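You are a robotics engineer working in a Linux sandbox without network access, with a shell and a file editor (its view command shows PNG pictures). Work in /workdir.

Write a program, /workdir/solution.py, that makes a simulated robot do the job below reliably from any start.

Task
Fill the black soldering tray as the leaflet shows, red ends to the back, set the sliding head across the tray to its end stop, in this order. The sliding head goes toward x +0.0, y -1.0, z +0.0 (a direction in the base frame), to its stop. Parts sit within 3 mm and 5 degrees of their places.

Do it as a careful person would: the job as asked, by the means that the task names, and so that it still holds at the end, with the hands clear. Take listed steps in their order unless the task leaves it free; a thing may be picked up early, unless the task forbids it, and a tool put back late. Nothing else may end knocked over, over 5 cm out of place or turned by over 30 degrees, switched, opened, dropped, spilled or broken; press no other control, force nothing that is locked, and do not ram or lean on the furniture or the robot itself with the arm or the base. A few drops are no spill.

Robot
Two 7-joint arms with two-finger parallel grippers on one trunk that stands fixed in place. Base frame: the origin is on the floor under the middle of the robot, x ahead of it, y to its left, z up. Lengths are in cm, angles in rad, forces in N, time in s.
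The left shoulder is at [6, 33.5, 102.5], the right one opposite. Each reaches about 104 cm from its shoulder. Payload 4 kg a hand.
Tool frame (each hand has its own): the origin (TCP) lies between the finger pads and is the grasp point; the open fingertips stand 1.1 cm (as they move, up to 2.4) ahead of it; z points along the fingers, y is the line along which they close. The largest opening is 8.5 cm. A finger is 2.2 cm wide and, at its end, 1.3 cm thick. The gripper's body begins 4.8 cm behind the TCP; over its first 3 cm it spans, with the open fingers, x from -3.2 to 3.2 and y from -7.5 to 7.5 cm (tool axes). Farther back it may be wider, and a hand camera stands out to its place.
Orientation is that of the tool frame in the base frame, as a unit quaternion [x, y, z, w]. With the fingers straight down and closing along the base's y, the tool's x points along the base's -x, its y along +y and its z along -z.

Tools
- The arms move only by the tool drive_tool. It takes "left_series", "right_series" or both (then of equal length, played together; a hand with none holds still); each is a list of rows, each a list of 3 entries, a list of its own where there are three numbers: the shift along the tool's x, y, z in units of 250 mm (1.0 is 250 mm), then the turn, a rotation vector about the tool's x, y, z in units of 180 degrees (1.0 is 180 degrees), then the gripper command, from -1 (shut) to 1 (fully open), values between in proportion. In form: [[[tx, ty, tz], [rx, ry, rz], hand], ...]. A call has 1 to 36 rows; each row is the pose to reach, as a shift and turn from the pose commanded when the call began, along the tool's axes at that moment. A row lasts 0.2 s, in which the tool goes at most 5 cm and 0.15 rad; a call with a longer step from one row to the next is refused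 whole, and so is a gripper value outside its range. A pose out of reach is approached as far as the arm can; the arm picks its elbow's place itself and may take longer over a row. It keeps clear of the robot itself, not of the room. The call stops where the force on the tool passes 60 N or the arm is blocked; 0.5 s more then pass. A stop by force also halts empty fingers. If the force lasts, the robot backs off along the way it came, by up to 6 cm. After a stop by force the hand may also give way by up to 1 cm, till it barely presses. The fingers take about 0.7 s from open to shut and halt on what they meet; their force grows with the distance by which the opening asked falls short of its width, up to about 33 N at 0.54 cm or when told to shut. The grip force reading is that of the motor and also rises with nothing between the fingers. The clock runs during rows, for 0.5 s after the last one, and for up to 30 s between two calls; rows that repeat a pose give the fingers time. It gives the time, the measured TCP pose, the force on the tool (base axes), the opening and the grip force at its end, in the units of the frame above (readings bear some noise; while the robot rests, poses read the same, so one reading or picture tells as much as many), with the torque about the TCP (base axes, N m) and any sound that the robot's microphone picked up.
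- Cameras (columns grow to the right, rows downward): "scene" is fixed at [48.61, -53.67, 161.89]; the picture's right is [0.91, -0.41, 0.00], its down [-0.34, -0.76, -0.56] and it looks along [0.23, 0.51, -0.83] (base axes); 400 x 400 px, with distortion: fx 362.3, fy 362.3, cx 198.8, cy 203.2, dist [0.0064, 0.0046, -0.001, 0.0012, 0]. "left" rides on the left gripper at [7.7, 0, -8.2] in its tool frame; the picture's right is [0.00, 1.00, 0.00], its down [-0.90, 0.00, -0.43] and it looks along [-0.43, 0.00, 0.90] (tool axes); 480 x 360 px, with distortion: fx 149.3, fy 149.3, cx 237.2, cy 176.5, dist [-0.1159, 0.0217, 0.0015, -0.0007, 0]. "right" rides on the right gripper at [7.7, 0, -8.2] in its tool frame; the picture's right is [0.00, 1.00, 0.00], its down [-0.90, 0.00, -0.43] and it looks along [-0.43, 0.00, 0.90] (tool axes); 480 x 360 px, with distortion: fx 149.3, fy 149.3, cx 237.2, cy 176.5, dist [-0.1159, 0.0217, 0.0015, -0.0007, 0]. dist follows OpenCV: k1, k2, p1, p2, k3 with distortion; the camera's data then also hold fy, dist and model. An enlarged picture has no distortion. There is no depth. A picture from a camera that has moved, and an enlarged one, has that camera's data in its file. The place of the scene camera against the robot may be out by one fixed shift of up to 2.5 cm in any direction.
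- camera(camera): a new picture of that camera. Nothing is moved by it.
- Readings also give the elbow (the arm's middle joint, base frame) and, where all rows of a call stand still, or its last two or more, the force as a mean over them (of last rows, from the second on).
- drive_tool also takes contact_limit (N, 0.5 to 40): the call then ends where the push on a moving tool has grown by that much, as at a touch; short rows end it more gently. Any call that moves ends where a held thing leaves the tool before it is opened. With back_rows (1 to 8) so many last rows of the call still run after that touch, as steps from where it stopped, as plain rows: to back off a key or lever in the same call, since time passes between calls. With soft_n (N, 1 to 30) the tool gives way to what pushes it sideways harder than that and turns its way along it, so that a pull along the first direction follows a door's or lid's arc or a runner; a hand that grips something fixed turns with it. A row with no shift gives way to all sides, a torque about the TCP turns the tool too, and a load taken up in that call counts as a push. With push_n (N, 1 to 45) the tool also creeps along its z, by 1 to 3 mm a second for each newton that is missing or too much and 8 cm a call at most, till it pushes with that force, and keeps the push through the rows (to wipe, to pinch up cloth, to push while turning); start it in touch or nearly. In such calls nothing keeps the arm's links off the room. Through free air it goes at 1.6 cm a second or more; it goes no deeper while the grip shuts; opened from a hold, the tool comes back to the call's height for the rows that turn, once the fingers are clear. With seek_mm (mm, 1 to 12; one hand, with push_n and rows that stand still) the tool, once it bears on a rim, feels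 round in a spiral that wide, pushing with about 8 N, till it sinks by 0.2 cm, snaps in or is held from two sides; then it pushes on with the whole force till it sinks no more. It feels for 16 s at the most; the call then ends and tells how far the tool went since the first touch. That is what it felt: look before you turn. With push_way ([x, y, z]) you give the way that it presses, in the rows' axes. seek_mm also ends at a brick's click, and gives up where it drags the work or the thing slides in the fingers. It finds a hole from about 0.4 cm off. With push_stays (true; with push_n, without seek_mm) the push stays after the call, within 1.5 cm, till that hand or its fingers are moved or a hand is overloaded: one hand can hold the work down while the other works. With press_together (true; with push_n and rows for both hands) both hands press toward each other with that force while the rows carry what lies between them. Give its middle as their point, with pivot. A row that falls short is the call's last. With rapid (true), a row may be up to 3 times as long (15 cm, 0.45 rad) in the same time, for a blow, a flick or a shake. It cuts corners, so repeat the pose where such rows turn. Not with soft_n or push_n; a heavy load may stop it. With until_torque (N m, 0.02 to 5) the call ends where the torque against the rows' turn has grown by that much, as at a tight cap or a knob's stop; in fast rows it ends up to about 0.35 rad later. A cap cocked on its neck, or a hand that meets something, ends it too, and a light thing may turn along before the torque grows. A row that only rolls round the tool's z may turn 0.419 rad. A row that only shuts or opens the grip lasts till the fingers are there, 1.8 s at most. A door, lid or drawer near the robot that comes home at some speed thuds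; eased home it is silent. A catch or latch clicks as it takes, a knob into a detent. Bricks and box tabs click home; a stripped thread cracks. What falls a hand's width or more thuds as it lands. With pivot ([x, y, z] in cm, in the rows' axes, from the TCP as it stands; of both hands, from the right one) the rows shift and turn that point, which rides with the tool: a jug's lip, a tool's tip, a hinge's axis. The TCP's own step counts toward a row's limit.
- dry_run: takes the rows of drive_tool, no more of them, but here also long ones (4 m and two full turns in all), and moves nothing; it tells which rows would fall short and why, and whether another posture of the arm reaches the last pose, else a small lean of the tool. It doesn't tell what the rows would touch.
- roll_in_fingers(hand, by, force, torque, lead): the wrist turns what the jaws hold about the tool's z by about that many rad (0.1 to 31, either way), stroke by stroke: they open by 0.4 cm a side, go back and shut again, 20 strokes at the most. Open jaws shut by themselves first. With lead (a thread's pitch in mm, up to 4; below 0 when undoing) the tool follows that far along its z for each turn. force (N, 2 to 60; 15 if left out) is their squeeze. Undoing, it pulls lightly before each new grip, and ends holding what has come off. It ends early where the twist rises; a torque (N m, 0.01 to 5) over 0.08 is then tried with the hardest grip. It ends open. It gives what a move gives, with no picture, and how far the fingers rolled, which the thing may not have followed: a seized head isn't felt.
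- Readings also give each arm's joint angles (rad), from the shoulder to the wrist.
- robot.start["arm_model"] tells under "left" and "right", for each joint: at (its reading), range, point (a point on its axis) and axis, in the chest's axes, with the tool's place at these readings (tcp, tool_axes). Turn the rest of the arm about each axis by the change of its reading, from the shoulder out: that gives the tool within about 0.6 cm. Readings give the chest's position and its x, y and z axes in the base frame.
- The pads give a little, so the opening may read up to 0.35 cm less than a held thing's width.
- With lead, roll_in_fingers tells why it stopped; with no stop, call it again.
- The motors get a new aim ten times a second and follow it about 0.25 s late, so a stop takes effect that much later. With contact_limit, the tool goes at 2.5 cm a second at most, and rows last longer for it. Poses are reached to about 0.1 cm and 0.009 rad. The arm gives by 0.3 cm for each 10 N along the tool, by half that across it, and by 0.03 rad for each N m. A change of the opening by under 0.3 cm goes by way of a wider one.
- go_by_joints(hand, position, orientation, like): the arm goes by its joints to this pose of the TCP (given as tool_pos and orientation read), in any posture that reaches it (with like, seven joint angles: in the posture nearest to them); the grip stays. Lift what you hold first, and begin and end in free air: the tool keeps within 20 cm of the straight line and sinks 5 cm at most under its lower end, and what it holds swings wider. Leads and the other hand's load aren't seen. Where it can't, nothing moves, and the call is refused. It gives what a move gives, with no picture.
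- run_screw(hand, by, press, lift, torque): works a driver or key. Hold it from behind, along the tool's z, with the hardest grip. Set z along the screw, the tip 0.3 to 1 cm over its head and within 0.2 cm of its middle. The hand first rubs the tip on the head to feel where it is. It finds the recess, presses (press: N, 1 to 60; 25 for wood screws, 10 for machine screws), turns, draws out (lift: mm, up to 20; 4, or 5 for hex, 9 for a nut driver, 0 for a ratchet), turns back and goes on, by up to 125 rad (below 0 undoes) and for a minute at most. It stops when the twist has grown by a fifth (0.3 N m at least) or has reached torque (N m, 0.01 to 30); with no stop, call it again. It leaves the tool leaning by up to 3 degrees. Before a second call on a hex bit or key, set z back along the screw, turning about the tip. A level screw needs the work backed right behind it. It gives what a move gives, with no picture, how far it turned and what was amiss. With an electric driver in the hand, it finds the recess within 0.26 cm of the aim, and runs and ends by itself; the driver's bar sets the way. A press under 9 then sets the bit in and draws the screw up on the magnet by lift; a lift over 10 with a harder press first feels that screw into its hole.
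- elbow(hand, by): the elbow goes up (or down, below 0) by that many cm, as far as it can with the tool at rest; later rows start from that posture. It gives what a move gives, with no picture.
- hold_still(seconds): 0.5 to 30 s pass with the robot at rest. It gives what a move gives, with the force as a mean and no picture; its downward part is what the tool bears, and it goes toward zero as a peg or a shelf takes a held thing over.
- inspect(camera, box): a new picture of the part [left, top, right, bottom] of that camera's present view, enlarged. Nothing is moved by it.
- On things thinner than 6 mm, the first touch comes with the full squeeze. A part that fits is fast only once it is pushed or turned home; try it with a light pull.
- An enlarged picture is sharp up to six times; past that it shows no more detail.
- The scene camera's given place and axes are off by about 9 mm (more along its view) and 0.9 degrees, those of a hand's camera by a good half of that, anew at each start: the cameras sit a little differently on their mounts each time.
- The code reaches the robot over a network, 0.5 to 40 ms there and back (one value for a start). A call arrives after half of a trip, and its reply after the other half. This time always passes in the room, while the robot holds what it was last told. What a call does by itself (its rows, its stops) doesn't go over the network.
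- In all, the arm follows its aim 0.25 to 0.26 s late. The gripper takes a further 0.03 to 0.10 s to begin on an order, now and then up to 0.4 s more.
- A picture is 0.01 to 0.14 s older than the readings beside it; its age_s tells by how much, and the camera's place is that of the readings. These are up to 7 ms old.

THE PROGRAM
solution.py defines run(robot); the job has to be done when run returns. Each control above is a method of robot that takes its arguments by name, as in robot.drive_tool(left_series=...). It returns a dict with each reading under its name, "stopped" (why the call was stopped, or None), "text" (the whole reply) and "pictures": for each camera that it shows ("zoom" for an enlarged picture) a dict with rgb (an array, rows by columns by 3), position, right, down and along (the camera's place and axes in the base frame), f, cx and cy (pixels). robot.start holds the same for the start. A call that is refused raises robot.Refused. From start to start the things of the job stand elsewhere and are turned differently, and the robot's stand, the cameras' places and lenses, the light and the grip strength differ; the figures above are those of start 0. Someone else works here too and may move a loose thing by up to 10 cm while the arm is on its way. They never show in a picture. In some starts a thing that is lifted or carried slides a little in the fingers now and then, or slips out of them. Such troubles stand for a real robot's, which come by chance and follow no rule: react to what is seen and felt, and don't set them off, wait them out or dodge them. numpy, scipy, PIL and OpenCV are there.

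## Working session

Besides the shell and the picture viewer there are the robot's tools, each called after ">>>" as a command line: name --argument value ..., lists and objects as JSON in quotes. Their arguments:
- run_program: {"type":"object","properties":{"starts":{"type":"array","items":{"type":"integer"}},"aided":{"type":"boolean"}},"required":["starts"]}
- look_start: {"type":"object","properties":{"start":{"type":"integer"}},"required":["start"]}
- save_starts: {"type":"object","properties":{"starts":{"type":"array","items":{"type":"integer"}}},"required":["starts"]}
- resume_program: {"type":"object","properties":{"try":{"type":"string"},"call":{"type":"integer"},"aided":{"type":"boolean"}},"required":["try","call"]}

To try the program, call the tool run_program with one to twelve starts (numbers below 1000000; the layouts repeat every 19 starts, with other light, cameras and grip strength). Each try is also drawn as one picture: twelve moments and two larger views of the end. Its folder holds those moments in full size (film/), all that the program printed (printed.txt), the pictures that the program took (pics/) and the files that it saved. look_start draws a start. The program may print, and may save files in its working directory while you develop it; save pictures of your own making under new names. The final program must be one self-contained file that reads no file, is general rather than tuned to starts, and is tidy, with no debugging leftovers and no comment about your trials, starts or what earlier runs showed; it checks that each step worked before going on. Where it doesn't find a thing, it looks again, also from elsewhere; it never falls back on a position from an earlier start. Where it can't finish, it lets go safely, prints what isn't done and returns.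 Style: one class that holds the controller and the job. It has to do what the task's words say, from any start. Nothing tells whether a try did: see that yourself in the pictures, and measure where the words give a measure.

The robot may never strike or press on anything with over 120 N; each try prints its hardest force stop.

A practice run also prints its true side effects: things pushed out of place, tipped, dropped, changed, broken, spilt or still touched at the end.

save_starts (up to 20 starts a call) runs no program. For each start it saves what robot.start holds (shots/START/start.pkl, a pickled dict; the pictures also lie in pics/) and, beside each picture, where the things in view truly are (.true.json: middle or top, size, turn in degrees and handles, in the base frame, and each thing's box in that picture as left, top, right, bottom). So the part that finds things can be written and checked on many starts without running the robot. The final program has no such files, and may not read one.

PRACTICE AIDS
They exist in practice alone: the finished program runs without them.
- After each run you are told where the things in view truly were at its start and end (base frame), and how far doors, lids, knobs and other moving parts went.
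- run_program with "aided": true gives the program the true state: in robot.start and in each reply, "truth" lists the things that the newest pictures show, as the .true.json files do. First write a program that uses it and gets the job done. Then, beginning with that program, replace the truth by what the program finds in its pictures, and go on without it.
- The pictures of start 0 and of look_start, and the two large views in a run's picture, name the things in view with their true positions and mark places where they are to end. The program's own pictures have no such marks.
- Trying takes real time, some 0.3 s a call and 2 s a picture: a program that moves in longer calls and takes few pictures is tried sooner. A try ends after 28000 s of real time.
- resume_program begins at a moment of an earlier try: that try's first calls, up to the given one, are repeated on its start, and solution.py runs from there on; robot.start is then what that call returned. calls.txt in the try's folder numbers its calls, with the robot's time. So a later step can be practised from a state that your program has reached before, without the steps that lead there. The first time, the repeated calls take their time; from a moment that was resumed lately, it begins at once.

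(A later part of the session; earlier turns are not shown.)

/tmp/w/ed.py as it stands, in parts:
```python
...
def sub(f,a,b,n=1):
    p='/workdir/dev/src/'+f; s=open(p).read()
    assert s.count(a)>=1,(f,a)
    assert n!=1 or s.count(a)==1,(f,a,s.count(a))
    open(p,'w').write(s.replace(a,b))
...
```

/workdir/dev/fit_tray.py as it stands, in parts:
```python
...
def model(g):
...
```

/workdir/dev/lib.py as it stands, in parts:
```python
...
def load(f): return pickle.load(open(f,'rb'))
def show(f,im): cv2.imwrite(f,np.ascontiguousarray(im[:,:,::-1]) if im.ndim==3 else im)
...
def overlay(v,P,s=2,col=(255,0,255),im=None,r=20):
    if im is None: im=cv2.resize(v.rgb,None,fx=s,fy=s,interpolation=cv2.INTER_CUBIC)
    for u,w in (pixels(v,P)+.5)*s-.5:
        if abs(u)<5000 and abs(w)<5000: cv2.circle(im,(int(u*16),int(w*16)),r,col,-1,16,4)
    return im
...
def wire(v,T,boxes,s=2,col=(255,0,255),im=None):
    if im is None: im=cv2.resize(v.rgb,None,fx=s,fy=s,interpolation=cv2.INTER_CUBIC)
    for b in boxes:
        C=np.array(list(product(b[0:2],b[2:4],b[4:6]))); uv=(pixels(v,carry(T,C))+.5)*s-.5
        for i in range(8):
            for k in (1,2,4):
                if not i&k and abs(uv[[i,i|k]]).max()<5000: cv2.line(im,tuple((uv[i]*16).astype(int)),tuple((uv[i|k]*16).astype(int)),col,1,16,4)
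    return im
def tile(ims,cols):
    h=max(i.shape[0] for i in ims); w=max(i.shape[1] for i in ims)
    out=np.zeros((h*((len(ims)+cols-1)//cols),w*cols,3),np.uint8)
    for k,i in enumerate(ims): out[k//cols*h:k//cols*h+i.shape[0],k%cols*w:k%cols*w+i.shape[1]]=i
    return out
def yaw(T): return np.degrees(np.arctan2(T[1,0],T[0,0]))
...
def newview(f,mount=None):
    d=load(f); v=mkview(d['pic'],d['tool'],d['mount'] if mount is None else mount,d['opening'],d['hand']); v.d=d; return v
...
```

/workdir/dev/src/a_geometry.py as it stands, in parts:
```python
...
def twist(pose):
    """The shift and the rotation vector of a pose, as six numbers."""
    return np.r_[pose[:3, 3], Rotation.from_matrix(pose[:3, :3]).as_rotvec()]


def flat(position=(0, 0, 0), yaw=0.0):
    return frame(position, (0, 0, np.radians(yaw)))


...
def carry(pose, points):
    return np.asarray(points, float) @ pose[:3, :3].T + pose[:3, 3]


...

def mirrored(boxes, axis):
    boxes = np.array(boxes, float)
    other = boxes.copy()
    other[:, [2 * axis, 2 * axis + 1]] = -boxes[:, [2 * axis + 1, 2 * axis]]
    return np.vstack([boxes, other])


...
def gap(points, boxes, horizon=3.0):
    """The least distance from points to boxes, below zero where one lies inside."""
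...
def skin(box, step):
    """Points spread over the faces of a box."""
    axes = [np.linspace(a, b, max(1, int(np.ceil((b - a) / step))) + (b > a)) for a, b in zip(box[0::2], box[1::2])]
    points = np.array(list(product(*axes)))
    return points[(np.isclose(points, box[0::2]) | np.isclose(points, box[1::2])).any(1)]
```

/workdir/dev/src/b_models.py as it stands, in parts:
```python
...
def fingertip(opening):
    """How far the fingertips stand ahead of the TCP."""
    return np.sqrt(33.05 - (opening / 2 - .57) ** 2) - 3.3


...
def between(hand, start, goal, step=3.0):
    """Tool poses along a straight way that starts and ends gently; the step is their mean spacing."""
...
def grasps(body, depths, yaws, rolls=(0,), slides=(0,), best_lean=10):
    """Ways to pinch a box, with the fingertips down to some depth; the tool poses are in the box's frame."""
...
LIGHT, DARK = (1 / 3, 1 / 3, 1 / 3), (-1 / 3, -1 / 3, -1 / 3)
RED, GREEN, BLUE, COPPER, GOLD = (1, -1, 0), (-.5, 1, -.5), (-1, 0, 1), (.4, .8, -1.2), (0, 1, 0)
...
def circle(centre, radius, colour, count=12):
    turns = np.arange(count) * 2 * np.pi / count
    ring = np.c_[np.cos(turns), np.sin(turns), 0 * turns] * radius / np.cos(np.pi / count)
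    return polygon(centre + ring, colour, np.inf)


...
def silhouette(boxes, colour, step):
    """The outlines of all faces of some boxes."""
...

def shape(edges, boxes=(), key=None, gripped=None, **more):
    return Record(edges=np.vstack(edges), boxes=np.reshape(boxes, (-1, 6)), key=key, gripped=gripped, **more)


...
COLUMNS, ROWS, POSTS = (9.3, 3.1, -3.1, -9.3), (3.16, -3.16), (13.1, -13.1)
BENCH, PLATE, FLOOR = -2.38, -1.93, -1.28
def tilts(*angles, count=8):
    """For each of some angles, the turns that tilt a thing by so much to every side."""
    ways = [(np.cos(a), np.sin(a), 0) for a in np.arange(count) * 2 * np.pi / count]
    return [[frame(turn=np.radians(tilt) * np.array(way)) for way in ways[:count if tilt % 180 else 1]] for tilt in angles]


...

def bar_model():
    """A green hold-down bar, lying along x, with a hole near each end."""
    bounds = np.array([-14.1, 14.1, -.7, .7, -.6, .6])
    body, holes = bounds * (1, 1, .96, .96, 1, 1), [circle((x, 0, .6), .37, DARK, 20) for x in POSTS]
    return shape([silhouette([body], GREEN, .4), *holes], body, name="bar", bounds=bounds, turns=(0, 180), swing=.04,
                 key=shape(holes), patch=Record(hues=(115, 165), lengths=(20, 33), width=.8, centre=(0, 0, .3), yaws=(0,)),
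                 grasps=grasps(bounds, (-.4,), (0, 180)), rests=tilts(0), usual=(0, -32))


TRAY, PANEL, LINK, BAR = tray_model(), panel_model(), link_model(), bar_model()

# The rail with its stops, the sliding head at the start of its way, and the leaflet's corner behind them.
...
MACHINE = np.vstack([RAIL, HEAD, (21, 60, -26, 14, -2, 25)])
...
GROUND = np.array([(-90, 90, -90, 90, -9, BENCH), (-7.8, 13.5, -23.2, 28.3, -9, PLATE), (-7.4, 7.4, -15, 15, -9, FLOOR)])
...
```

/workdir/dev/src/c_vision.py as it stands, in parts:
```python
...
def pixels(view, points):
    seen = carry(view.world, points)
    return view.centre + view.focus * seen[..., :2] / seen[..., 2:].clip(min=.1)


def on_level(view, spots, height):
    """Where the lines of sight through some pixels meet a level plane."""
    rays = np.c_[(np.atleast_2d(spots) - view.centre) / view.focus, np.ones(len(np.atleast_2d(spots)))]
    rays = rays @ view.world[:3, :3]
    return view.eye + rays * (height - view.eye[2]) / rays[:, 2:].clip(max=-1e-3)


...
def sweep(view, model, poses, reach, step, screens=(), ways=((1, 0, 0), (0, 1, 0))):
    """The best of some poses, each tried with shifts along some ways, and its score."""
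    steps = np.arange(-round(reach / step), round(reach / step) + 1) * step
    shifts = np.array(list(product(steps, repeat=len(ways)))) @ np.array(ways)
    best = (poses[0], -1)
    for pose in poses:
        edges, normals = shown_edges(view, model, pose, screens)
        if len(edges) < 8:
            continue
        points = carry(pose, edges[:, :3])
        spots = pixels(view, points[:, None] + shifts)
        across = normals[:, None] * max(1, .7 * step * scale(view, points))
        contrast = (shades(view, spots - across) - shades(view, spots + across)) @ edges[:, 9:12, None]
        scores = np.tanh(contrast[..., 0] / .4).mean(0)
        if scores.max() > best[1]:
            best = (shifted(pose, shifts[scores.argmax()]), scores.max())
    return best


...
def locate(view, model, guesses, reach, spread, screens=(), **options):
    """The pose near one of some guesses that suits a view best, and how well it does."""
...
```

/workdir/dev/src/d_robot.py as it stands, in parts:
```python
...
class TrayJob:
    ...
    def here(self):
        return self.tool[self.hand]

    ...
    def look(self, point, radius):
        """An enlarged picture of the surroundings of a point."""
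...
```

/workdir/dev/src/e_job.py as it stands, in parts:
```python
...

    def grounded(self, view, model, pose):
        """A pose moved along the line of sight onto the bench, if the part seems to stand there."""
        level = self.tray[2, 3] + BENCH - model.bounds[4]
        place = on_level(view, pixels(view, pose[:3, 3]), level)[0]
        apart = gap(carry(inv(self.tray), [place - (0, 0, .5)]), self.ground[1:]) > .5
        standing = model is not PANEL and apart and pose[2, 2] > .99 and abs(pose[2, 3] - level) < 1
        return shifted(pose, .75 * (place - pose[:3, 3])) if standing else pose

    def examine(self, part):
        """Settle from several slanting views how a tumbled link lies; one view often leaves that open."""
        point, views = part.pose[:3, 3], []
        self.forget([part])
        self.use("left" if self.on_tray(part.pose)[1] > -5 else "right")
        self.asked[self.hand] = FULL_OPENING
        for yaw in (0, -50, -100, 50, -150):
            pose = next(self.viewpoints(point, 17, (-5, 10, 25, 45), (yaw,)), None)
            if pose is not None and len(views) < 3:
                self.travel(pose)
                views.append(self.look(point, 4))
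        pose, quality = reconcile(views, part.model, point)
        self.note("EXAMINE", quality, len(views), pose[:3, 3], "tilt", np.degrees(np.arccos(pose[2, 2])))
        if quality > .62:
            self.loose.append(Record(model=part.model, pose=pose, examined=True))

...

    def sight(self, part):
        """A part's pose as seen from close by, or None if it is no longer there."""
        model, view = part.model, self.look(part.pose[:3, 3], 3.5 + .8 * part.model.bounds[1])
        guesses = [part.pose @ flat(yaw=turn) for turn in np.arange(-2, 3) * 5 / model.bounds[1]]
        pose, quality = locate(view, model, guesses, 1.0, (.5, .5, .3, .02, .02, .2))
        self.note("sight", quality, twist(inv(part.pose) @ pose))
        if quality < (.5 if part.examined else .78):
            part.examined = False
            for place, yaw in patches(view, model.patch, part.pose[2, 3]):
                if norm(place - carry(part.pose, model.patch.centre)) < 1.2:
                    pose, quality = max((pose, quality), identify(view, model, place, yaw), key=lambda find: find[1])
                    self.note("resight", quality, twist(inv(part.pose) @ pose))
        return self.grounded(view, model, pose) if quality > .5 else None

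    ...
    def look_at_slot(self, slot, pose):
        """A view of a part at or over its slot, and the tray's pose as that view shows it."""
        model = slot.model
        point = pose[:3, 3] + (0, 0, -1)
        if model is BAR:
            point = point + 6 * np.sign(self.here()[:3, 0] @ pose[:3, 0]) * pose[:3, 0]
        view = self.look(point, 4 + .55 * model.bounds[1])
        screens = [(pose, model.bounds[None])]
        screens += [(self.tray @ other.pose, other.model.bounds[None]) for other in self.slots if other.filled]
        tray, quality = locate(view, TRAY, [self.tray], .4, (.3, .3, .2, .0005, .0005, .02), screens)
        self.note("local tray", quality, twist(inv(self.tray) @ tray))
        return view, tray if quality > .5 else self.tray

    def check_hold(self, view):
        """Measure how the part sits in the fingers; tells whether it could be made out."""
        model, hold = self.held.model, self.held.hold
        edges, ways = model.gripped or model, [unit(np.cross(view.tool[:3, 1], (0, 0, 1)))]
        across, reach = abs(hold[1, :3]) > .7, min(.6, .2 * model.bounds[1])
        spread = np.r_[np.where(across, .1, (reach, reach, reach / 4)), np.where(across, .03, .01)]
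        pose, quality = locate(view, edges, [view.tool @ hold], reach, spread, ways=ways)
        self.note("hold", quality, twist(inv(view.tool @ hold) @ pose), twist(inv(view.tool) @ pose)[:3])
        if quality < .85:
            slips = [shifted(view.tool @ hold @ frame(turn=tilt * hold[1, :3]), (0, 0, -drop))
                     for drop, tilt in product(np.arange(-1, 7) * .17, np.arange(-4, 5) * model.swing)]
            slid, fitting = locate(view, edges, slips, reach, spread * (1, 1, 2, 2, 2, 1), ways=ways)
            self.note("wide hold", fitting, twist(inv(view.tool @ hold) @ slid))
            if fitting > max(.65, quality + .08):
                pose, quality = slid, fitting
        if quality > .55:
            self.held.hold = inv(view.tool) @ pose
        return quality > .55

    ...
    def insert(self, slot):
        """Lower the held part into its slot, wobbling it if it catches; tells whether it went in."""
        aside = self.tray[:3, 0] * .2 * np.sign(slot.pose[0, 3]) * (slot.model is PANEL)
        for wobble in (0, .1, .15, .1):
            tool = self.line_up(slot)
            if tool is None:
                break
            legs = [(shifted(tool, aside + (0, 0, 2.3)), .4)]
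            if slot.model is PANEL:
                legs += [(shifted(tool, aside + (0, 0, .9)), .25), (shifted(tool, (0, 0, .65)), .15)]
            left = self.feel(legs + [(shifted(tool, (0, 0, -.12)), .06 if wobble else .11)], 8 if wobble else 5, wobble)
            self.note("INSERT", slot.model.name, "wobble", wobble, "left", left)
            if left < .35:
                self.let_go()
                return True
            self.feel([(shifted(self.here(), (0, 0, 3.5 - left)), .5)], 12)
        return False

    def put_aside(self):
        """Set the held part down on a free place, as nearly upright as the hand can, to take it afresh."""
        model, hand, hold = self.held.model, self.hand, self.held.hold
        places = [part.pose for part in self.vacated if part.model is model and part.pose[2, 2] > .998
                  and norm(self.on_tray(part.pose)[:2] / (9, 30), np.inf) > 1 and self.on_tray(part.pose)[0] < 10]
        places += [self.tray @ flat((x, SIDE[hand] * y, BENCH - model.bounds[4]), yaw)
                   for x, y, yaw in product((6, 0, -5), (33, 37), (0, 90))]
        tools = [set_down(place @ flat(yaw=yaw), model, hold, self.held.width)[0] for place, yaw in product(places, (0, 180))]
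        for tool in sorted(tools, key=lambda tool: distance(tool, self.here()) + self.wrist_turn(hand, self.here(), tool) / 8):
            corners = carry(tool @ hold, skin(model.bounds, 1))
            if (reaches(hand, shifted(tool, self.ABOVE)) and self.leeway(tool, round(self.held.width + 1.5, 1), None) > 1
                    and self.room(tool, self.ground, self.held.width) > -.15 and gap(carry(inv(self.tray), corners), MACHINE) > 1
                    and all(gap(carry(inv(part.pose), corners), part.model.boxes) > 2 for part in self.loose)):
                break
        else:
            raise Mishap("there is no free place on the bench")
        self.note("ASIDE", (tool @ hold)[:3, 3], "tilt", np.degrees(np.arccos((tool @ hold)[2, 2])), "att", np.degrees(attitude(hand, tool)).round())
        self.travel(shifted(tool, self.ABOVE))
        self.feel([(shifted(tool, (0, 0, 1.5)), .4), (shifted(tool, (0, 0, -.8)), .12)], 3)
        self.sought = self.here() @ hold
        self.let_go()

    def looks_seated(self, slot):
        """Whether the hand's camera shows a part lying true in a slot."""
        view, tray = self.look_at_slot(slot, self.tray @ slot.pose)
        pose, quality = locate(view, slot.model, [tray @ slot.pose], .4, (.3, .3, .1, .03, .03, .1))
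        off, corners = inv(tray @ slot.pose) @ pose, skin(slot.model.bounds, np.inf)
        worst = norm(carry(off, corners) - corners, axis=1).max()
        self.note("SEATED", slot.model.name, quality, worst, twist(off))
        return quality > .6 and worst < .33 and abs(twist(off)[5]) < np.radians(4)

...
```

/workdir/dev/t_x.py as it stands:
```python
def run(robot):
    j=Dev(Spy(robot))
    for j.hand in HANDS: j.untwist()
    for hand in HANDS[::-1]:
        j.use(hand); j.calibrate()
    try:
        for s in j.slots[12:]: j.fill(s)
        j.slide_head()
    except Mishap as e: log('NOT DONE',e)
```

View /tmp/w/o.png

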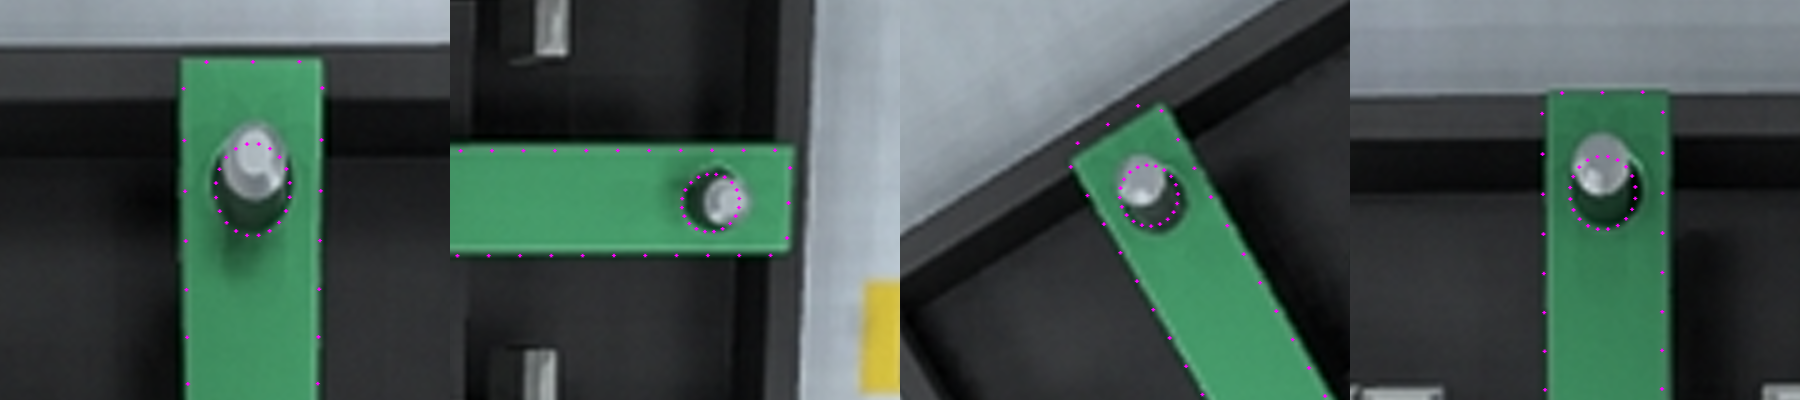

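```bash
cd /workdir; cat > /tmp/w/b2.py <<'E'
exec(open('/workdir/dev/lib.py').read())
def mk(w,r,holes=True):
    body=np.array([-14.1,14.1,-w,w,-.6,.6])
    ends=mirrored([(13.7,*body[1:])],0)
    hs=[circle((x,0,.6),r,DARK,20) for x in POSTS] if holes else []
    return shape([silhouette([body],GREEN,.4),silhouette(ends,GREEN,.12),*hs],body)
for w in (.672,.69,.7):
  print('w',w)
  for k,x in ((30,-3.16),(31,-3.16),(32,-3.16),(18,3.16),(19,3.16)):
    v=newview(f'/workdir/runs/026_start6/v{k:03d}.pkl'); T=v.d['tray']
    P=flat((x,0,.43),90)
    T,q=locate(v,TRAY,[T],.4,(.3,.3,.2,.0005,.0005,.02),[(T@flat((xx,0,.43),90),BAR.bounds[None]) for xx in ROWS])
    p,q=locate(v,mk(w,.39,False),[T@P],.4,(.3,.3,.1,.03,.03,.1))
    print(k,round(q,2),twist(inv(T@P)@p))
  for k,tr in ((16,(73.6,-1.3,80.2)),(17,(73.6,-1.5,80.0)),(24,(67.3,.4,80.1)),(28,(67.4,-1.9,80.6)),(29,(67.4,-2.1,80.3))):
    v=newview(f'/workdir/runs/026_start6/v{k:03d}.pkl'); P=v.tool@v.d['hold'][1]
    for r in (.37,.39):
      p,q=locate(v,mk(w,r),[P],2.4,(.6,.1,.15,.01,.03,.01),ways=[P[:3,0]])
      print(k,r,round(q,2),p[:3,3]-tr,'pitch',np.degrees(p[2,0]).round(2),'yaw',yaw(p).round(2))
E
python3 /tmp/w/b2.py
```

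```text
w 0.672
30 0.96 [ 0.039 -0.021  0.098 -0.001  0.017 -0.001]
31 0.79 [-0.037 -0.071  0.016  0.032 -0.001 -0.001]
32 0.92 [-0.278 -0.045  0.064 -0.003 -0.02   0.   ]
18 0.9 [-0.194 -0.052  0.082  0.001 -0.02  -0.001]
19 0.91 [ 0.098 -0.041  0.011  0.026 -0.001 -0.001]
16 0.37 0.95 [ 0.077 -0.342 -0.002] pitch -1.35 yaw 89.96
16 0.39 0.92 [ 0.077 -0.411 -0.016] pitch -0.94 yaw 89.95
17 0.37 1.0 [ 0.066 -0.243  0.167] pitch -0.8 yaw 90.18
17 0.39 0.95 [ 0.066 -0.315  0.146] pitch -0.37 yaw 90.17
24 0.37 0.99 [0.108 0.214 0.142] pitch 0.08 yaw 89.93
24 0.39 0.98 [0.109 0.19  0.139] pitch 0.29 yaw 89.93
28 0.37 0.94 [ 0.014  0.229 -0.223] pitch -1.99 yaw 90.03
28 0.39 0.92 [ 0.014  0.183 -0.2  ] pitch -1.47 yaw 90.04
29 0.37 0.96 [-0.014  0.197 -0.022] pitch -0.95 yaw 89.96
29 0.39 0.96 [-0.016  0.171 -0.018] pitch -0.92 yaw 89.99
w 0.69
30 0.98 [-0.11  -0.024  0.044 -0.001 -0.001 -0.001]
31 0.79 [-0.08  -0.071  0.003  0.009 -0.007 -0.001]
32 1.0 [-0.178 -0.047  0.017 -0.002 -0.007 -0.   ]
18 0.98 [-0.034 -0.054  0.03   0.    -0.005 -0.001]
19 0.92 [ 0.07  -0.041 -0.003  0.001 -0.005 -0.001]
16 0.37 0.99 [ 0.075 -0.135 -0.144] pitch -1.84 yaw 89.97
16 0.39 0.97 [ 0.075 -0.169 -0.158] pitch -1.63 yaw 89.96
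17 0.37 1.0 [ 0.062 -0.111  0.018] pitch -0.86 yaw 90.16
17 0.39 1.0 [ 0.062 -0.075  0.021] pitch -1.07 yaw 90.16
24 0.37 0.99 [0.108 0.131 0.02 ] pitch 0.32 yaw 89.94
24 0.39 0.99 [0.108 0.102 0.03 ] pitch 0.62 yaw 89.94
28 0.37 0.96 [ 0.015  0.1   -0.318] pitch -1.52 yaw 90.04
28 0.39 0.96 [ 0.014  0.023 -0.292] pitch -0.81 yaw 90.05
29 0.37 0.93 [-0.016  0.075 -0.14 ] pitch -0.55 yaw 89.99
29 0.39 0.96 [-0.017  0.015 -0.138] pitch -0.2 yaw 90.0
w 0.7
30 0.97 [-0.196 -0.024 -0.005 -0.001 -0.009 -0.   ]
31 0.82 [-0.109 -0.073 -0.018  0.002 -0.01  -0.001]
32 1.0 [-0.101 -0.046 -0.021 -0.001  0.002 -0.   ]
18 0.99 [ 0.075 -0.055 -0.019  0.     0.005 -0.   ]
19 0.93 [ 0.04  -0.037 -0.022  0.003 -0.008 -0.001]
16 0.37 1.0 [ 0.074 -0.051 -0.238] pitch -1.9 yaw 89.97
16 0.39 1.0 [ 0.074 -0.04  -0.241] pitch -1.96 yaw 89.97
17 0.37 1.0 [ 0.06 -0.04 -0.07] pitch -0.87 yaw 90.16
17 0.39 1.0 [ 0.06   0.006 -0.057] pitch -1.16 yaw 90.16
24 0.37 0.99 [ 0.108  0.073 -0.04 ] pitch 0.58 yaw 89.95
24 0.39 0.98 [ 0.108  0.053 -0.04 ] pitch 0.76 yaw 89.95
28 0.37 0.97 [ 0.013  0.012 -0.373] pitch -1.17 yaw 90.07
28 0.39 0.96 [ 0.012 -0.051 -0.356] pitch -0.6 yaw 90.07
29 0.37 0.94 [-0.018 -0.014 -0.211] pitch -0.2 yaw 90.02
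29 0.39 0.96 [-0.018 -0.073 -0.204] pitch 0.19 yaw 90.02
```

```bash
cd /workdir; cat > /tmp/w/e1.py <<'E'
import sys; sys.path.insert(0,'/tmp/w')
from ed import *
between('b_models.py','def bar_model():','TRAY, PANEL, LINK, BAR =','''def bar_model():
    """A green hold-down bar, lying along x, with a hole near each end. Once it is seated, posts fill the holes."""
    bounds = np.array([-14.1, 14.1, -.695, .695, -.6, .6])
    outline = [silhouette([bounds], GREEN, .4), silhouette(mirrored([(13.7, *bounds[1:])], 0), GREEN, .12)]
    holes = [circle((x, 0, .6), .385, DARK, 20) for x in POSTS]
    return shape(outline + holes, bounds, name="bar", bounds=bounds, turns=(0, 180), swing=.04, key=shape(holes),
                 seated=shape(outline, bounds), rests=tilts(0), usual=(0, -32), grasps=grasps(bounds, (-.4,), (0, 180)),
                 patch=Record(hues=(115, 165), lengths=(20, 33), width=.8, centre=(0, 0, .3), yaws=(0,)))


''')
sub('b_models.py','''def shape(edges, boxes=(), key=None, gripped=None, **more):
    return Record(edges=np.vstack(edges), boxes=np.reshape(boxes, (-1, 6)), key=key, gripped=gripped, **more)
''','''def shape(edges, boxes=(), **more):
    optional = {"key": None, "gripped": None, "seated": None}
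    return Record(edges=np.vstack(edges), boxes=np.reshape(boxes, (-1, 6)), **optional | more)
''')
sub('c_vision.py','''        scores = np.tanh(contrast[..., 0] / .4).mean(0)
''','''        scores = np.tanh(contrast[..., 0] / .4).mean(0) - .01 * norm(shifts, axis=1) / reach
''')
sub('a_geometry.py','''def mirrored(boxes, axis):''','''def heading(pose):
    return np.degrees(np.arctan2(pose[1, 0], pose[0, 0]))


def mirrored(boxes, axis):''')
between('e_job.py','    def grounded(','    def examine(','''    def grounded(self, view, model, pose):
        """A pose set upright and moved along the line of sight onto the bench, if the part seems to stand there."""
        level = self.tray[2, 3] + BENCH - model.bounds[4]
        place = on_level(view, pixels(view, pose[:3, 3]), level)[0]
        upright = flat(.25 * pose[:3, 3] + .75 * place, heading(pose))
        apart = gap(carry(inv(self.tray) @ upright, skin(model.bounds, 1)), self.ground[1:]) > -.1
        standing = model is not PANEL and apart and pose[2, 2] > .99 and abs(pose[2, 3] - level) < 1
        return upright if standing else pose

''')
sub('e_job.py','''        model, view = part.model, self.look(part.pose[:3, 3], 3.5 + .8 * part.model.bounds[1])
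''','''        model = part.model
        view = self.look(self.best_seen(model, part.pose), 3.5 + .8 * model.bounds[1])
''')
sub('e_job.py','''    def sight(self, part):''','''    def best_seen(self, model, pose):
        """Where to look for a part under the hand; of a bar, the end on the camera's side has to be in view."""
        along = pose[:3, 0] * (self.here()[:3, 0] @ pose[:3, 0])
        return pose[:3, 3] + 6 * along * (model is BAR)

    def sight(self, part):''')
sub('e_job.py','''        point = pose[:3, 3] + (0, 0, -1)
        if model is BAR:
            point = point + 6 * np.sign(self.here()[:3, 0] @ pose[:3, 0]) * pose[:3, 0]
        view = self.look(point, 4 + .55 * model.bounds[1])
''','''        view = self.look(self.best_seen(model, pose) + (0, 0, -1), 4 + (.7 if model is BAR else .55) * model.bounds[1])
''')
sub('e_job.py','min(.6, .2 * model.bounds[1])','min(1.3, .2 * model.bounds[1])')
sub('e_job.py','''        pose, quality = locate(view, slot.model, [tray @ slot.pose], .4, (.3, .3, .1, .03, .03, .1))
''','''        edges = slot.model.seated or slot.model
        pose, quality = locate(view, edges, [tray @ slot.pose], .4, (.3, .3, .1, .03, .03, .1))
''')
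sub('e_job.py','''        return quality > .6 and worst < .33 and abs''','''        return quality > .6 and worst < (.6 if slot.model is BAR else .33) and abs''')
sub('e_job.py','''        for wobble in (0, .1, .15, .1):''','''        for wobble in (.1 * (slot.model is BAR), .1, .15, .1):''')
sub('e_job.py','''gap(carry(inv(self.tray), corners), MACHINE) > 1''','''gap(carry(inv(self.tray), corners), np.vstack([MACHINE, GROUND[1]])) > 1''')
E
python3 /tmp/w/e1.py; dev/build.sh t_x.py
```

```text
1328 solution.py
```

>>> run_program --starts '[6]' --aided true

```text
start 6: the program ran to its end; ended at 190 s after 72 calls; force stops 0; side effects: none; picture: runs/027_start6/film.png
truly, at the start (base frame, cm): red-ended solar panel middle [55.1, 23.9, 75.5], turned 179.0 degrees; red-ended solar panel middle [55.0, 17.2, 75.5], turned -179.0 degrees; red-ended solar panel middle [54.9, 10.5, 75.5], turned 0.0 degrees; red-ended solar panel middle [54.8, 3.8, 75.5], turned 178.0 degrees; red-ended solar panel middle [54.7, -2.9, 75.5], turned -2.0 degrees; red-ended solar panel middle [54.6, -9.6, 75.5], turned 179.0 degrees; red-ended solar panel middle [54.5, -16.3, 75.5], turned 177.0 degrees; red-ended solar panel middle [54.5, -23.0, 75.5], turned -1.0 degrees; copper link middle [61.0, 28.5, 74.7], turned 9.0 degrees; copper link middle [67.6, 34.0, 74.7], turned 6.0 degrees; copper link middle [71.9, 36.0, 74.7], turned 1.0 degrees; hold-down bar middle [73.8, -29.8, 74.6], turned 1.0 degrees; hold-down bar middle [67.7, -39.2, 74.6], turned -3.0 degrees; sliding head middle [76.1, 21.0, 85.6], slid to 0.0 (shut 0.0, open 41.0); long panel board middle [54.8, 0.4, 74.7], turned -91.0 degrees; red test lead middle [59.5, 47.8, 74.3]
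truly, at the end (base frame, cm): red-ended solar panel middle [55.1, 23.9, 75.5], turned 179.0 degrees; red-ended solar panel middle [55.0, 17.2, 75.5], turned -179.0 degrees; red-ended solar panel middle [54.9, 10.5, 75.5], turned 0.0 degrees; red-ended solar panel middle [54.8, 3.8, 75.5], turned 178.0 degrees; red-ended solar panel middle [54.7, -2.9, 75.5], turned -2.0 degrees; red-ended solar panel middle [54.6, -9.6, 75.5], turned 179.0 degrees; red-ended solar panel middle [54.5, -16.3, 75.5], turned 177.0 degrees; red-ended solar panel middle [54.5, -23.0, 75.5], turned -1.0 degrees; copper link middle [61.0, 28.5, 74.7], turned 9.0 degrees; copper link middle [67.6, 34.0, 74.7], turned 6.0 degrees; copper link middle [71.9, 36.0, 74.7], turned 1.0 degrees; copper link middle [77.8, 36.4, 74.7], turned 45.0 degrees; hold-down bar middle [73.7, -2.0, 76.8], turned 90.0 degrees; hold-down bar middle [67.3, -2.0, 76.8], turned -90.0 degrees; sliding head middle [76.1, -20.0, 85.6], slid to 41.0 (shut 0.0, open 41.0); red test lead middle [59.5, 47.8, 74.3]
truly, parts that move: sliding head slides from 0 (shut) to 410 (open) mm: 0 at the start, 0 to 410 on the way, 410 at the end
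```

```bash
cd /workdir; sed -n '/FILL 12/,$p' runs/027_start6/log.txt | cut -c1-200 | sed 's/ q=\[[^]]*\]//' 
```

```text
# FILL 12 bar call 25 t 73.4
  [26] t=77.5 drive l n=15 p=[45.98, 34.95, 104.88] F=[-0.7, 0.3, 0.1] w=8.53 g=0.2  
  [27] t=79.7 drive r n=8 p=[65.25, -34.05, 97.5] F=[0.3, -0.3, 0.4] w=8.51 g=0.1  
  [28] look 12 survey right [ 70.6 -33.9  73.9] r=21.4
  [29] look 13 notice right [ 74.  -29.8  75.2] r=17.1
# identify bar 0.863 [ 73.669 -29.718  74.304   0.048  -0.071   0.009]
  [30] look 14 notice right [ 67.9 -39.2  75.2] r=17.1
# identify bar 0.936 [ 67.801 -39.194  74.524  -0.032  -0.007   3.089]
# PLAN right bar [ 73.653 -29.736  74.443] cost 9.673 room 0.9 att [  0. -15.   0.] 1.39 2.6 [0.  0.  4.2]
  [31] t=82.4 drive r n=8 p=[73.03, -29.57, 81.06] F=[0.3, 0.8, -0.1] w=2.65 g=0.1  
  [32] look 15 sight right [ 79.4 -29.7  74.4] r=14.8
   truth n bar [73.8, -29.8, 74.6] 1.0 0
# sight 1.0 [ 0.454 -0.117 -0.317  0.     0.001  0.011]
  [33] t=86.9 drive r n=19 p=[73.66, -29.83, 76.73] F=[-0.6, 0.1, 0.1] w=2.65 g=0.2 {'contact_limit': 4, 'soft_n': 30} 
  [34] t=87.8 drive r n=1 p=[73.66, -29.82, 76.74] F=[1.2, 0.0, -0.4] w=1.37 g=22.7  
  [35] t=90.1 drive r n=9 p=[73.5, -29.88, 80.99] F=[0.5, 0.3, -1.7] w=1.37 g=23.4 {'contact_limit': 12, 'soft_n': 30} 
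  [36] t=97.8 drive r n=30 p=[73.56, -2.23, 83.17] F=[-1.4, -0.4, -1.0] w=1.37 g=22.6  
  [37] t=98.7 drive r n=2 p=[73.61, -2.25, 82.5] F=[0.3, 0.3, -0.9] w=1.37 g=23.1 {'contact_limit': 4, 'soft_n': 30} 
  [38] look 16 look_at_slot right [73.7  3.9 79.1] r=13.9
   truth n bar [73.6, -2.2, 80.3] 90.0 0
# local tray 0.977 [ 0.035 -0.078  0.001  0.    -0.     0.004]
# hold 0.992 [-0.218  0.022 -0.073  0.     0.003  0.   ] [-0.421 -0.022  2.305]
  [39] t=106.7 drive r n=36 p=[73.58, -2.15, 79.54] F=[0.8, -0.5, -0.7] w=1.37 g=23.4 {'contact_limit': 8, 'soft_n': 30} 
  [40] t=108.8 drive r n=8 p=[73.74, -2.11, 79.05] F=[0.0, 0.6, -1.0] w=1.37 g=22.9 {'contact_limit': 8, 'soft_n': 30} 
# INSERT bar wobble 0.1 left 0.009
  [41] t=110.0 drive r n=1 p=[73.75, -2.13, 79.06] F=[1.1, -0.1, 0.3] w=1.84 g=0.1  
  [42] t=112.1 drive r n=8 p=[73.88, -2.12, 82.84] F=[-0.3, -0.1, 0.5] w=1.84 g=0.0 {'contact_limit': 12, 'soft_n': 30} 
  [43] look 17 look_at_slot right [73.7  3.9 75.7] r=13.9
   truth n bar [73.7, -2.0, 76.8] 90.0 0
# local tray 0.966 [ 0.006 -0.049  0.009  0.    -0.    -0.001]
# SEATED bar 0.943 0.078 [-0.061 -0.018  0.007 -0.002 -0.002  0.002]
# FILL 13 bar call 43 t 112.1
# PLAN right bar [ 67.799 -39.198  74.498] cost 9.696 room 0.9 att [  1.  10. 177.] 1.39 2.6 [0.  0.  4.2]
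  [44] t=117.4 drive r n=22 p=[68.08, -39.13, 81.06] F=[0.4, 0.0, 0.2] w=2.62 g=0.1  
  [45] look 18 sight right [ 61.9 -38.9  74.5] r=14.8
   truth n bar [67.7, -39.2, 74.6] -3.0 0
# sight 1.0 [ 0.281  0.14  -0.273  0.001  0.023  0.003]
  [46] t=121.9 drive r n=19 p=[67.6, -39.31, 76.62] F=[-0.4, 0.1, -0.4] w=2.62 g=0.1 {'contact_limit': 4, 'soft_n': 30} 
  [47] t=122.8 drive r n=1 p=[67.61, -39.3, 76.63] F=[0.1, 0.5, -0.3] w=1.42 g=22.6  
  [48] t=125.2 drive r n=9 p=[67.63, -39.3, 81.06] F=[1.1, -0.7, -1.0] w=1.42 g=22.9 {'contact_limit': 12, 'soft_n': 30} 
  [49] t=130.9 drive r n=25 p=[67.51, -2.11, 83.32] F=[-0.5, 0.4, -0.4] w=1.42 g=23.0  
  [50] t=131.8 drive r n=2 p=[67.5, -2.12, 82.46] F=[0.3, 0.2, -0.8] w=1.42 g=22.8 {'contact_limit': 4, 'soft_n': 30} 
  [51] look 19 look_at_slot right [67.4  4.  79.1] r=13.9
   truth n bar [67.5, -2.2, 80.3] -90.0 0
# local tray 0.874 [-0.116 -0.03  -0.008  0.    -0.    -0.001]
# hold 0.976 [-0.282  0.022 -0.066  0.    -0.001 -0.001] [-0.421 -0.022  2.228]
  [52] t=139.9 drive r n=36 p=[67.22, -1.87, 79.49] F=[0.1, 0.2, -0.3] w=1.42 g=22.7 {'contact_limit': 8, 'soft_n': 30} 
  [53] t=142.0 drive r n=8 p=[67.22, -1.87, 79.02] F=[-0.7, 0.0, -1.6] w=1.42 g=22.4 {'contact_limit': 8, 'soft_n': 30} 
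# INSERT bar wobble 0.1 left 0.012
  [54] t=142.9 drive r n=1 p=[67.22, -1.87, 79.04] F=[0.4, 0.1, -0.6] w=1.84 g=0.1  
  [55] t=145.0 drive r n=8 p=[67.34, -2.07, 82.91] F=[-0.7, -0.1, 0.7] w=1.84 g=0.1 {'contact_limit': 12, 'soft_n': 30} 
  [56] look 20 look_at_slot right [67.4  4.  75.7] r=13.9
   truth n bar [67.3, -2.0, 76.8] -90.0 0
# local tray 0.95 [-0.103 -0.038 -0.054  0.    -0.     0.   ]
# SEATED bar 0.969 0.066 [-0.01   0.042 -0.003 -0.002  0.001  0.001]
  [57] t=150.2 drive r n=22 p=[46.04, -34.97, 105.21] F=[0.3, -0.5, 0.3] w=1.84 g=0.0  
  [58] t=153.2 drive l n=12 p=[67.79, 21.06, 100.44] F=[-0.1, -0.3, 0.1] w=8.53 g=0.1  
  [59] t=154.1 drive l n=2 p=[67.61, 21.05, 100.54] F=[0.5, -0.2, -0.2] w=8.53 g=0.0  
  [60] look 21 find_head left [80.6 21.1 87.3] r=12.0
# HEAD 664 21.373 24.8
  [61] t=155.1 drive l n=2 p=[67.65, 21.08, 100.3] F=[0.8, -0.2, -0.1] w=8.53 g=0.1  
  [62] t=158.8 drive l n=16 p=[70.55, 21.06, 93.3] F=[-0.3, 0.6, -0.4] w=8.53 g=0.0 {'contact_limit': 6, 'soft_n': 30} 
  [63] t=159.9 drive l n=1 p=[70.72, 20.91, 93.51] F=[-1.0, -3.2, 0.0] w=3.57 g=22.3  
  [64] t=167.6 drive l n=36 p=[70.73, 3.35, 93.29] F=[1.4, 3.3, 0.5] w=3.54 g=23.7 {'contact_limit': 25, 'soft_n': 10} 
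  [65] t=175.4 drive l n=36 p=[70.58, -14.54, 93.53] F=[1.0, 1.7, 0.1] w=3.54 g=22.5 {'contact_limit': 25, 'soft_n': 10} 
  [66] t=177.7 drive l n=9 p=[70.61, -18.98, 93.41] F=[2.9, 1.1, 0.3] w=3.54 g=23.4 {'contact_limit': 25, 'soft_n': 10} 
  [67] t=181.8 drive l n=22 p=[70.57, -20.16, 93.43] F=[0.4, 2.4, -0.1] w=3.54 g=23.1 {'contact_limit': 10, 'soft_n': 10} stopped in row 18 (left hand): the for
  [68] t=182.9 drive l n=1 p=[70.6, -20.17, 93.39] F=[-0.2, 0.0, -0.2] w=8.52 g=0.1  
  [69] t=184.2 drive l n=4 p=[67.81, -20.14, 100.41] F=[-0.4, 0.1, 0.3] w=8.52 g=0.1  
  [70] t=185.2 drive l n=2 p=[67.67, -20.2, 100.33] F=[-0.1, -0.9, -0.5] w=8.52 g=0.1  
  [71] look 22 find_head left [ 80.6 -20.2  87.3] r=12.0
# HEAD 633 -19.626 -16.218
  [72] t=189.9 drive l n=21 p=[45.85, 35.12, 105.13] F=[0.8, -0.9, 0.5] w=8.52 g=0.1  
```

View /workdir/runs/027_start6/film.png

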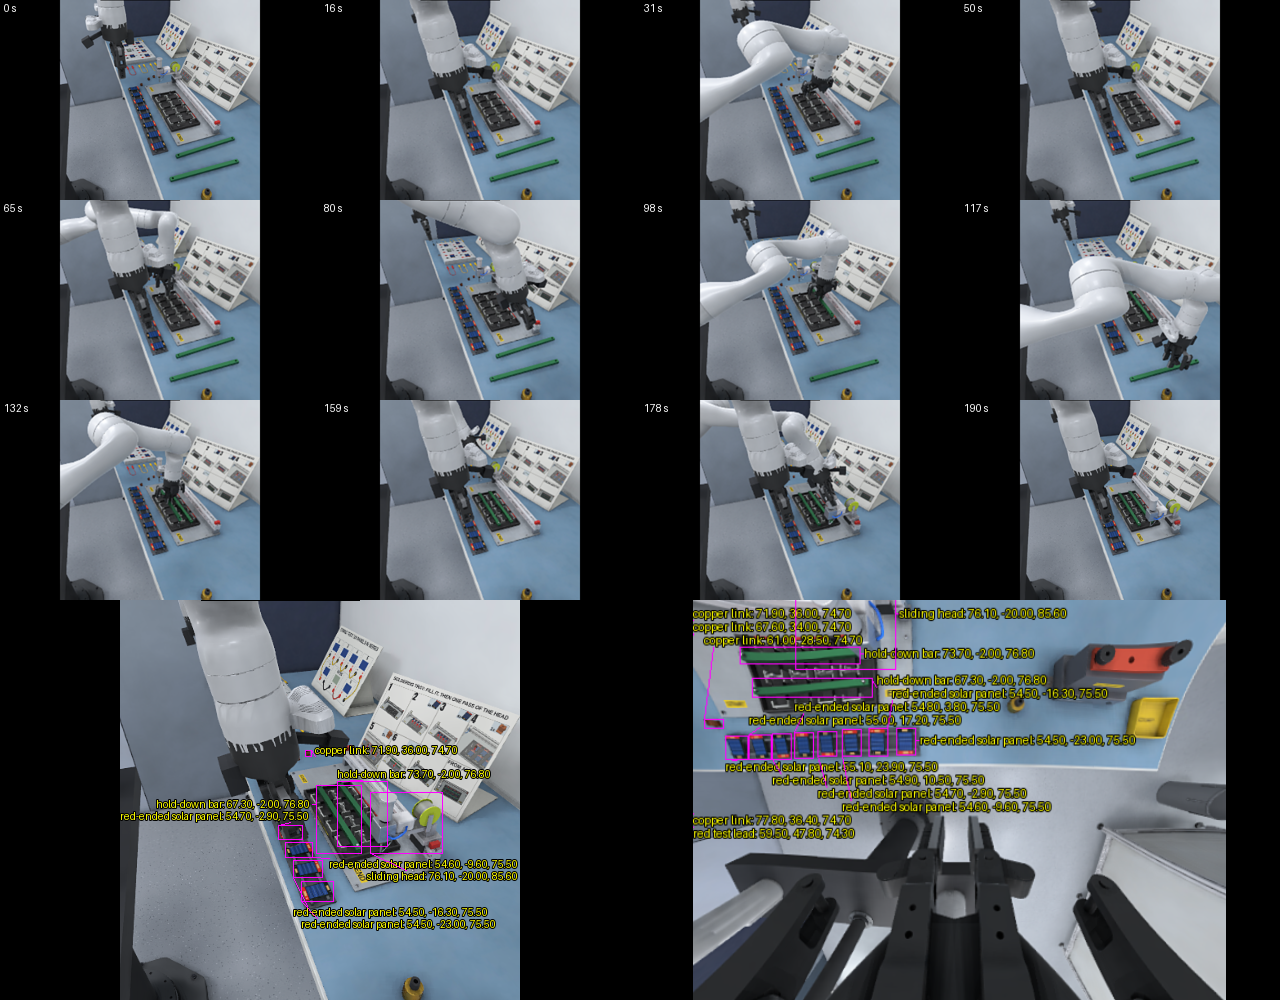

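```bash
cd /workdir; cat /tmp/w/k5.py; cat > /tmp/w/g9.py <<'E'
exec(open('/workdir/dev/lib.py').read())
def gb(opening):
    y, z = opening / 2, fingertip(opening)
    half = [(-1.1, 1.1, y, y + .8, z - 3.75, z), (-.8, .8, y, y + 1.3, z - 3.75, z - .45),
            (-1.6, 1.6, y, y + 1.5, z - 5.2, z - 3.6), (-.7, .7, y, y + 3.2, z - 5.8, z - 4.4),
            (-1.95, 1.95, .6 * y, y + 1.3, -7, z - 5.2),
            (-1.3, 1.3, 0, 3.2, -7.3, -4.8), (-1.3, 1.3, 0, 4.25, -10, -7.3)]
    return mirrored(half, 1)
ims=[]
for k in (12,13,14,15):
    v=newview(f'/workdir/runs/025_start6/v{k:03d}.pkl'); L,w=load(f'/workdir/runs/025_start6/L{k}.pkl')
    v.rgb=(255*(v.rgb/255.)**.55).astype(np.uint8)
    im=wire(v,L,gb(w),2)
    t=np.arange(48)*np.pi/24
    for z,r in((-7.8,3.2),(-10.2,3.8)): overlay(v,carry(L,np.c_[r*np.cos(t),r*np.sin(t),z+0*t]),2,(0,255,0),im)
    ims.append(im[:,150:810])
show('/tmp/w/o.png',tile(ims,2))
E
python3 /tmp/w/g9.py
```

```text
exec(open('/workdir/dev/lib.py').read())
from scipy.optimize import differential_evolution as de
T=flat((70.5,-2,76.38)); L=np.array([18.7,21.7,BENCH])
M=MACHINE
def evalp(x,maxop,R0,verbose=False):
    az,el,ro,op,a,b,h=x
    op=round(2.2+op*(maxop-2.2),1); R=leaning((0,0,0),az,90-el)@flat(yaw=ro); sk=gripper_skin(op)
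    # the link's top (height h) lies at pad coordinates (a,b*free,tip-.25)
    c=carry(R,(a,b*(op/2-1.05),fingertip(op)-.3)); sh=L+(0,0,h)-c
    P=carry(R,sk)+sh; low=min(P[:,2].min(),(carry(R,gripper_skin(1.0))+sh)[:,2].min())-BENCH
    tool=T@shifted(R,sh); st=stretch('left',tool)
    pen=5*max(0,.1-low)+3*max(0,st-R0)+(0 if -195<np.degrees(attitude('left',tool)[2])<100 else 5)
    g=gap(P,M)
    if verbose: print(f'room {g:.2f} pen {pen:.2f} az {az:.0f} el {el:.0f} ro {ro:.0f} op {op} a {a:.2f} b {b*(op/2-1.05):.2f} h {h:.2f} low {low:.2f} roll {np.degrees(np.arcsin(R[2,1])):.0f}',np.degrees(attitude('left',tool)).round())
    return -g+pen
for maxop,R0 in ((2.6,72.9),(2.6,73.3),(8.5,72.9),(8.5,73.3)):
  for bounds in ([(-80,-10),(25,75),(-180,180)],[(-10,50),(25,75),(-180,180)]):
    r=de(evalp,bounds+[(0,1),(-.9,.9),(-1,1),(.6,1.2)],args=(maxop,R0),seed=1,popsize=14,maxiter=70,polish=False); print(maxop,R0,end=' '); evalp(r.x,maxop,R0,True)
```

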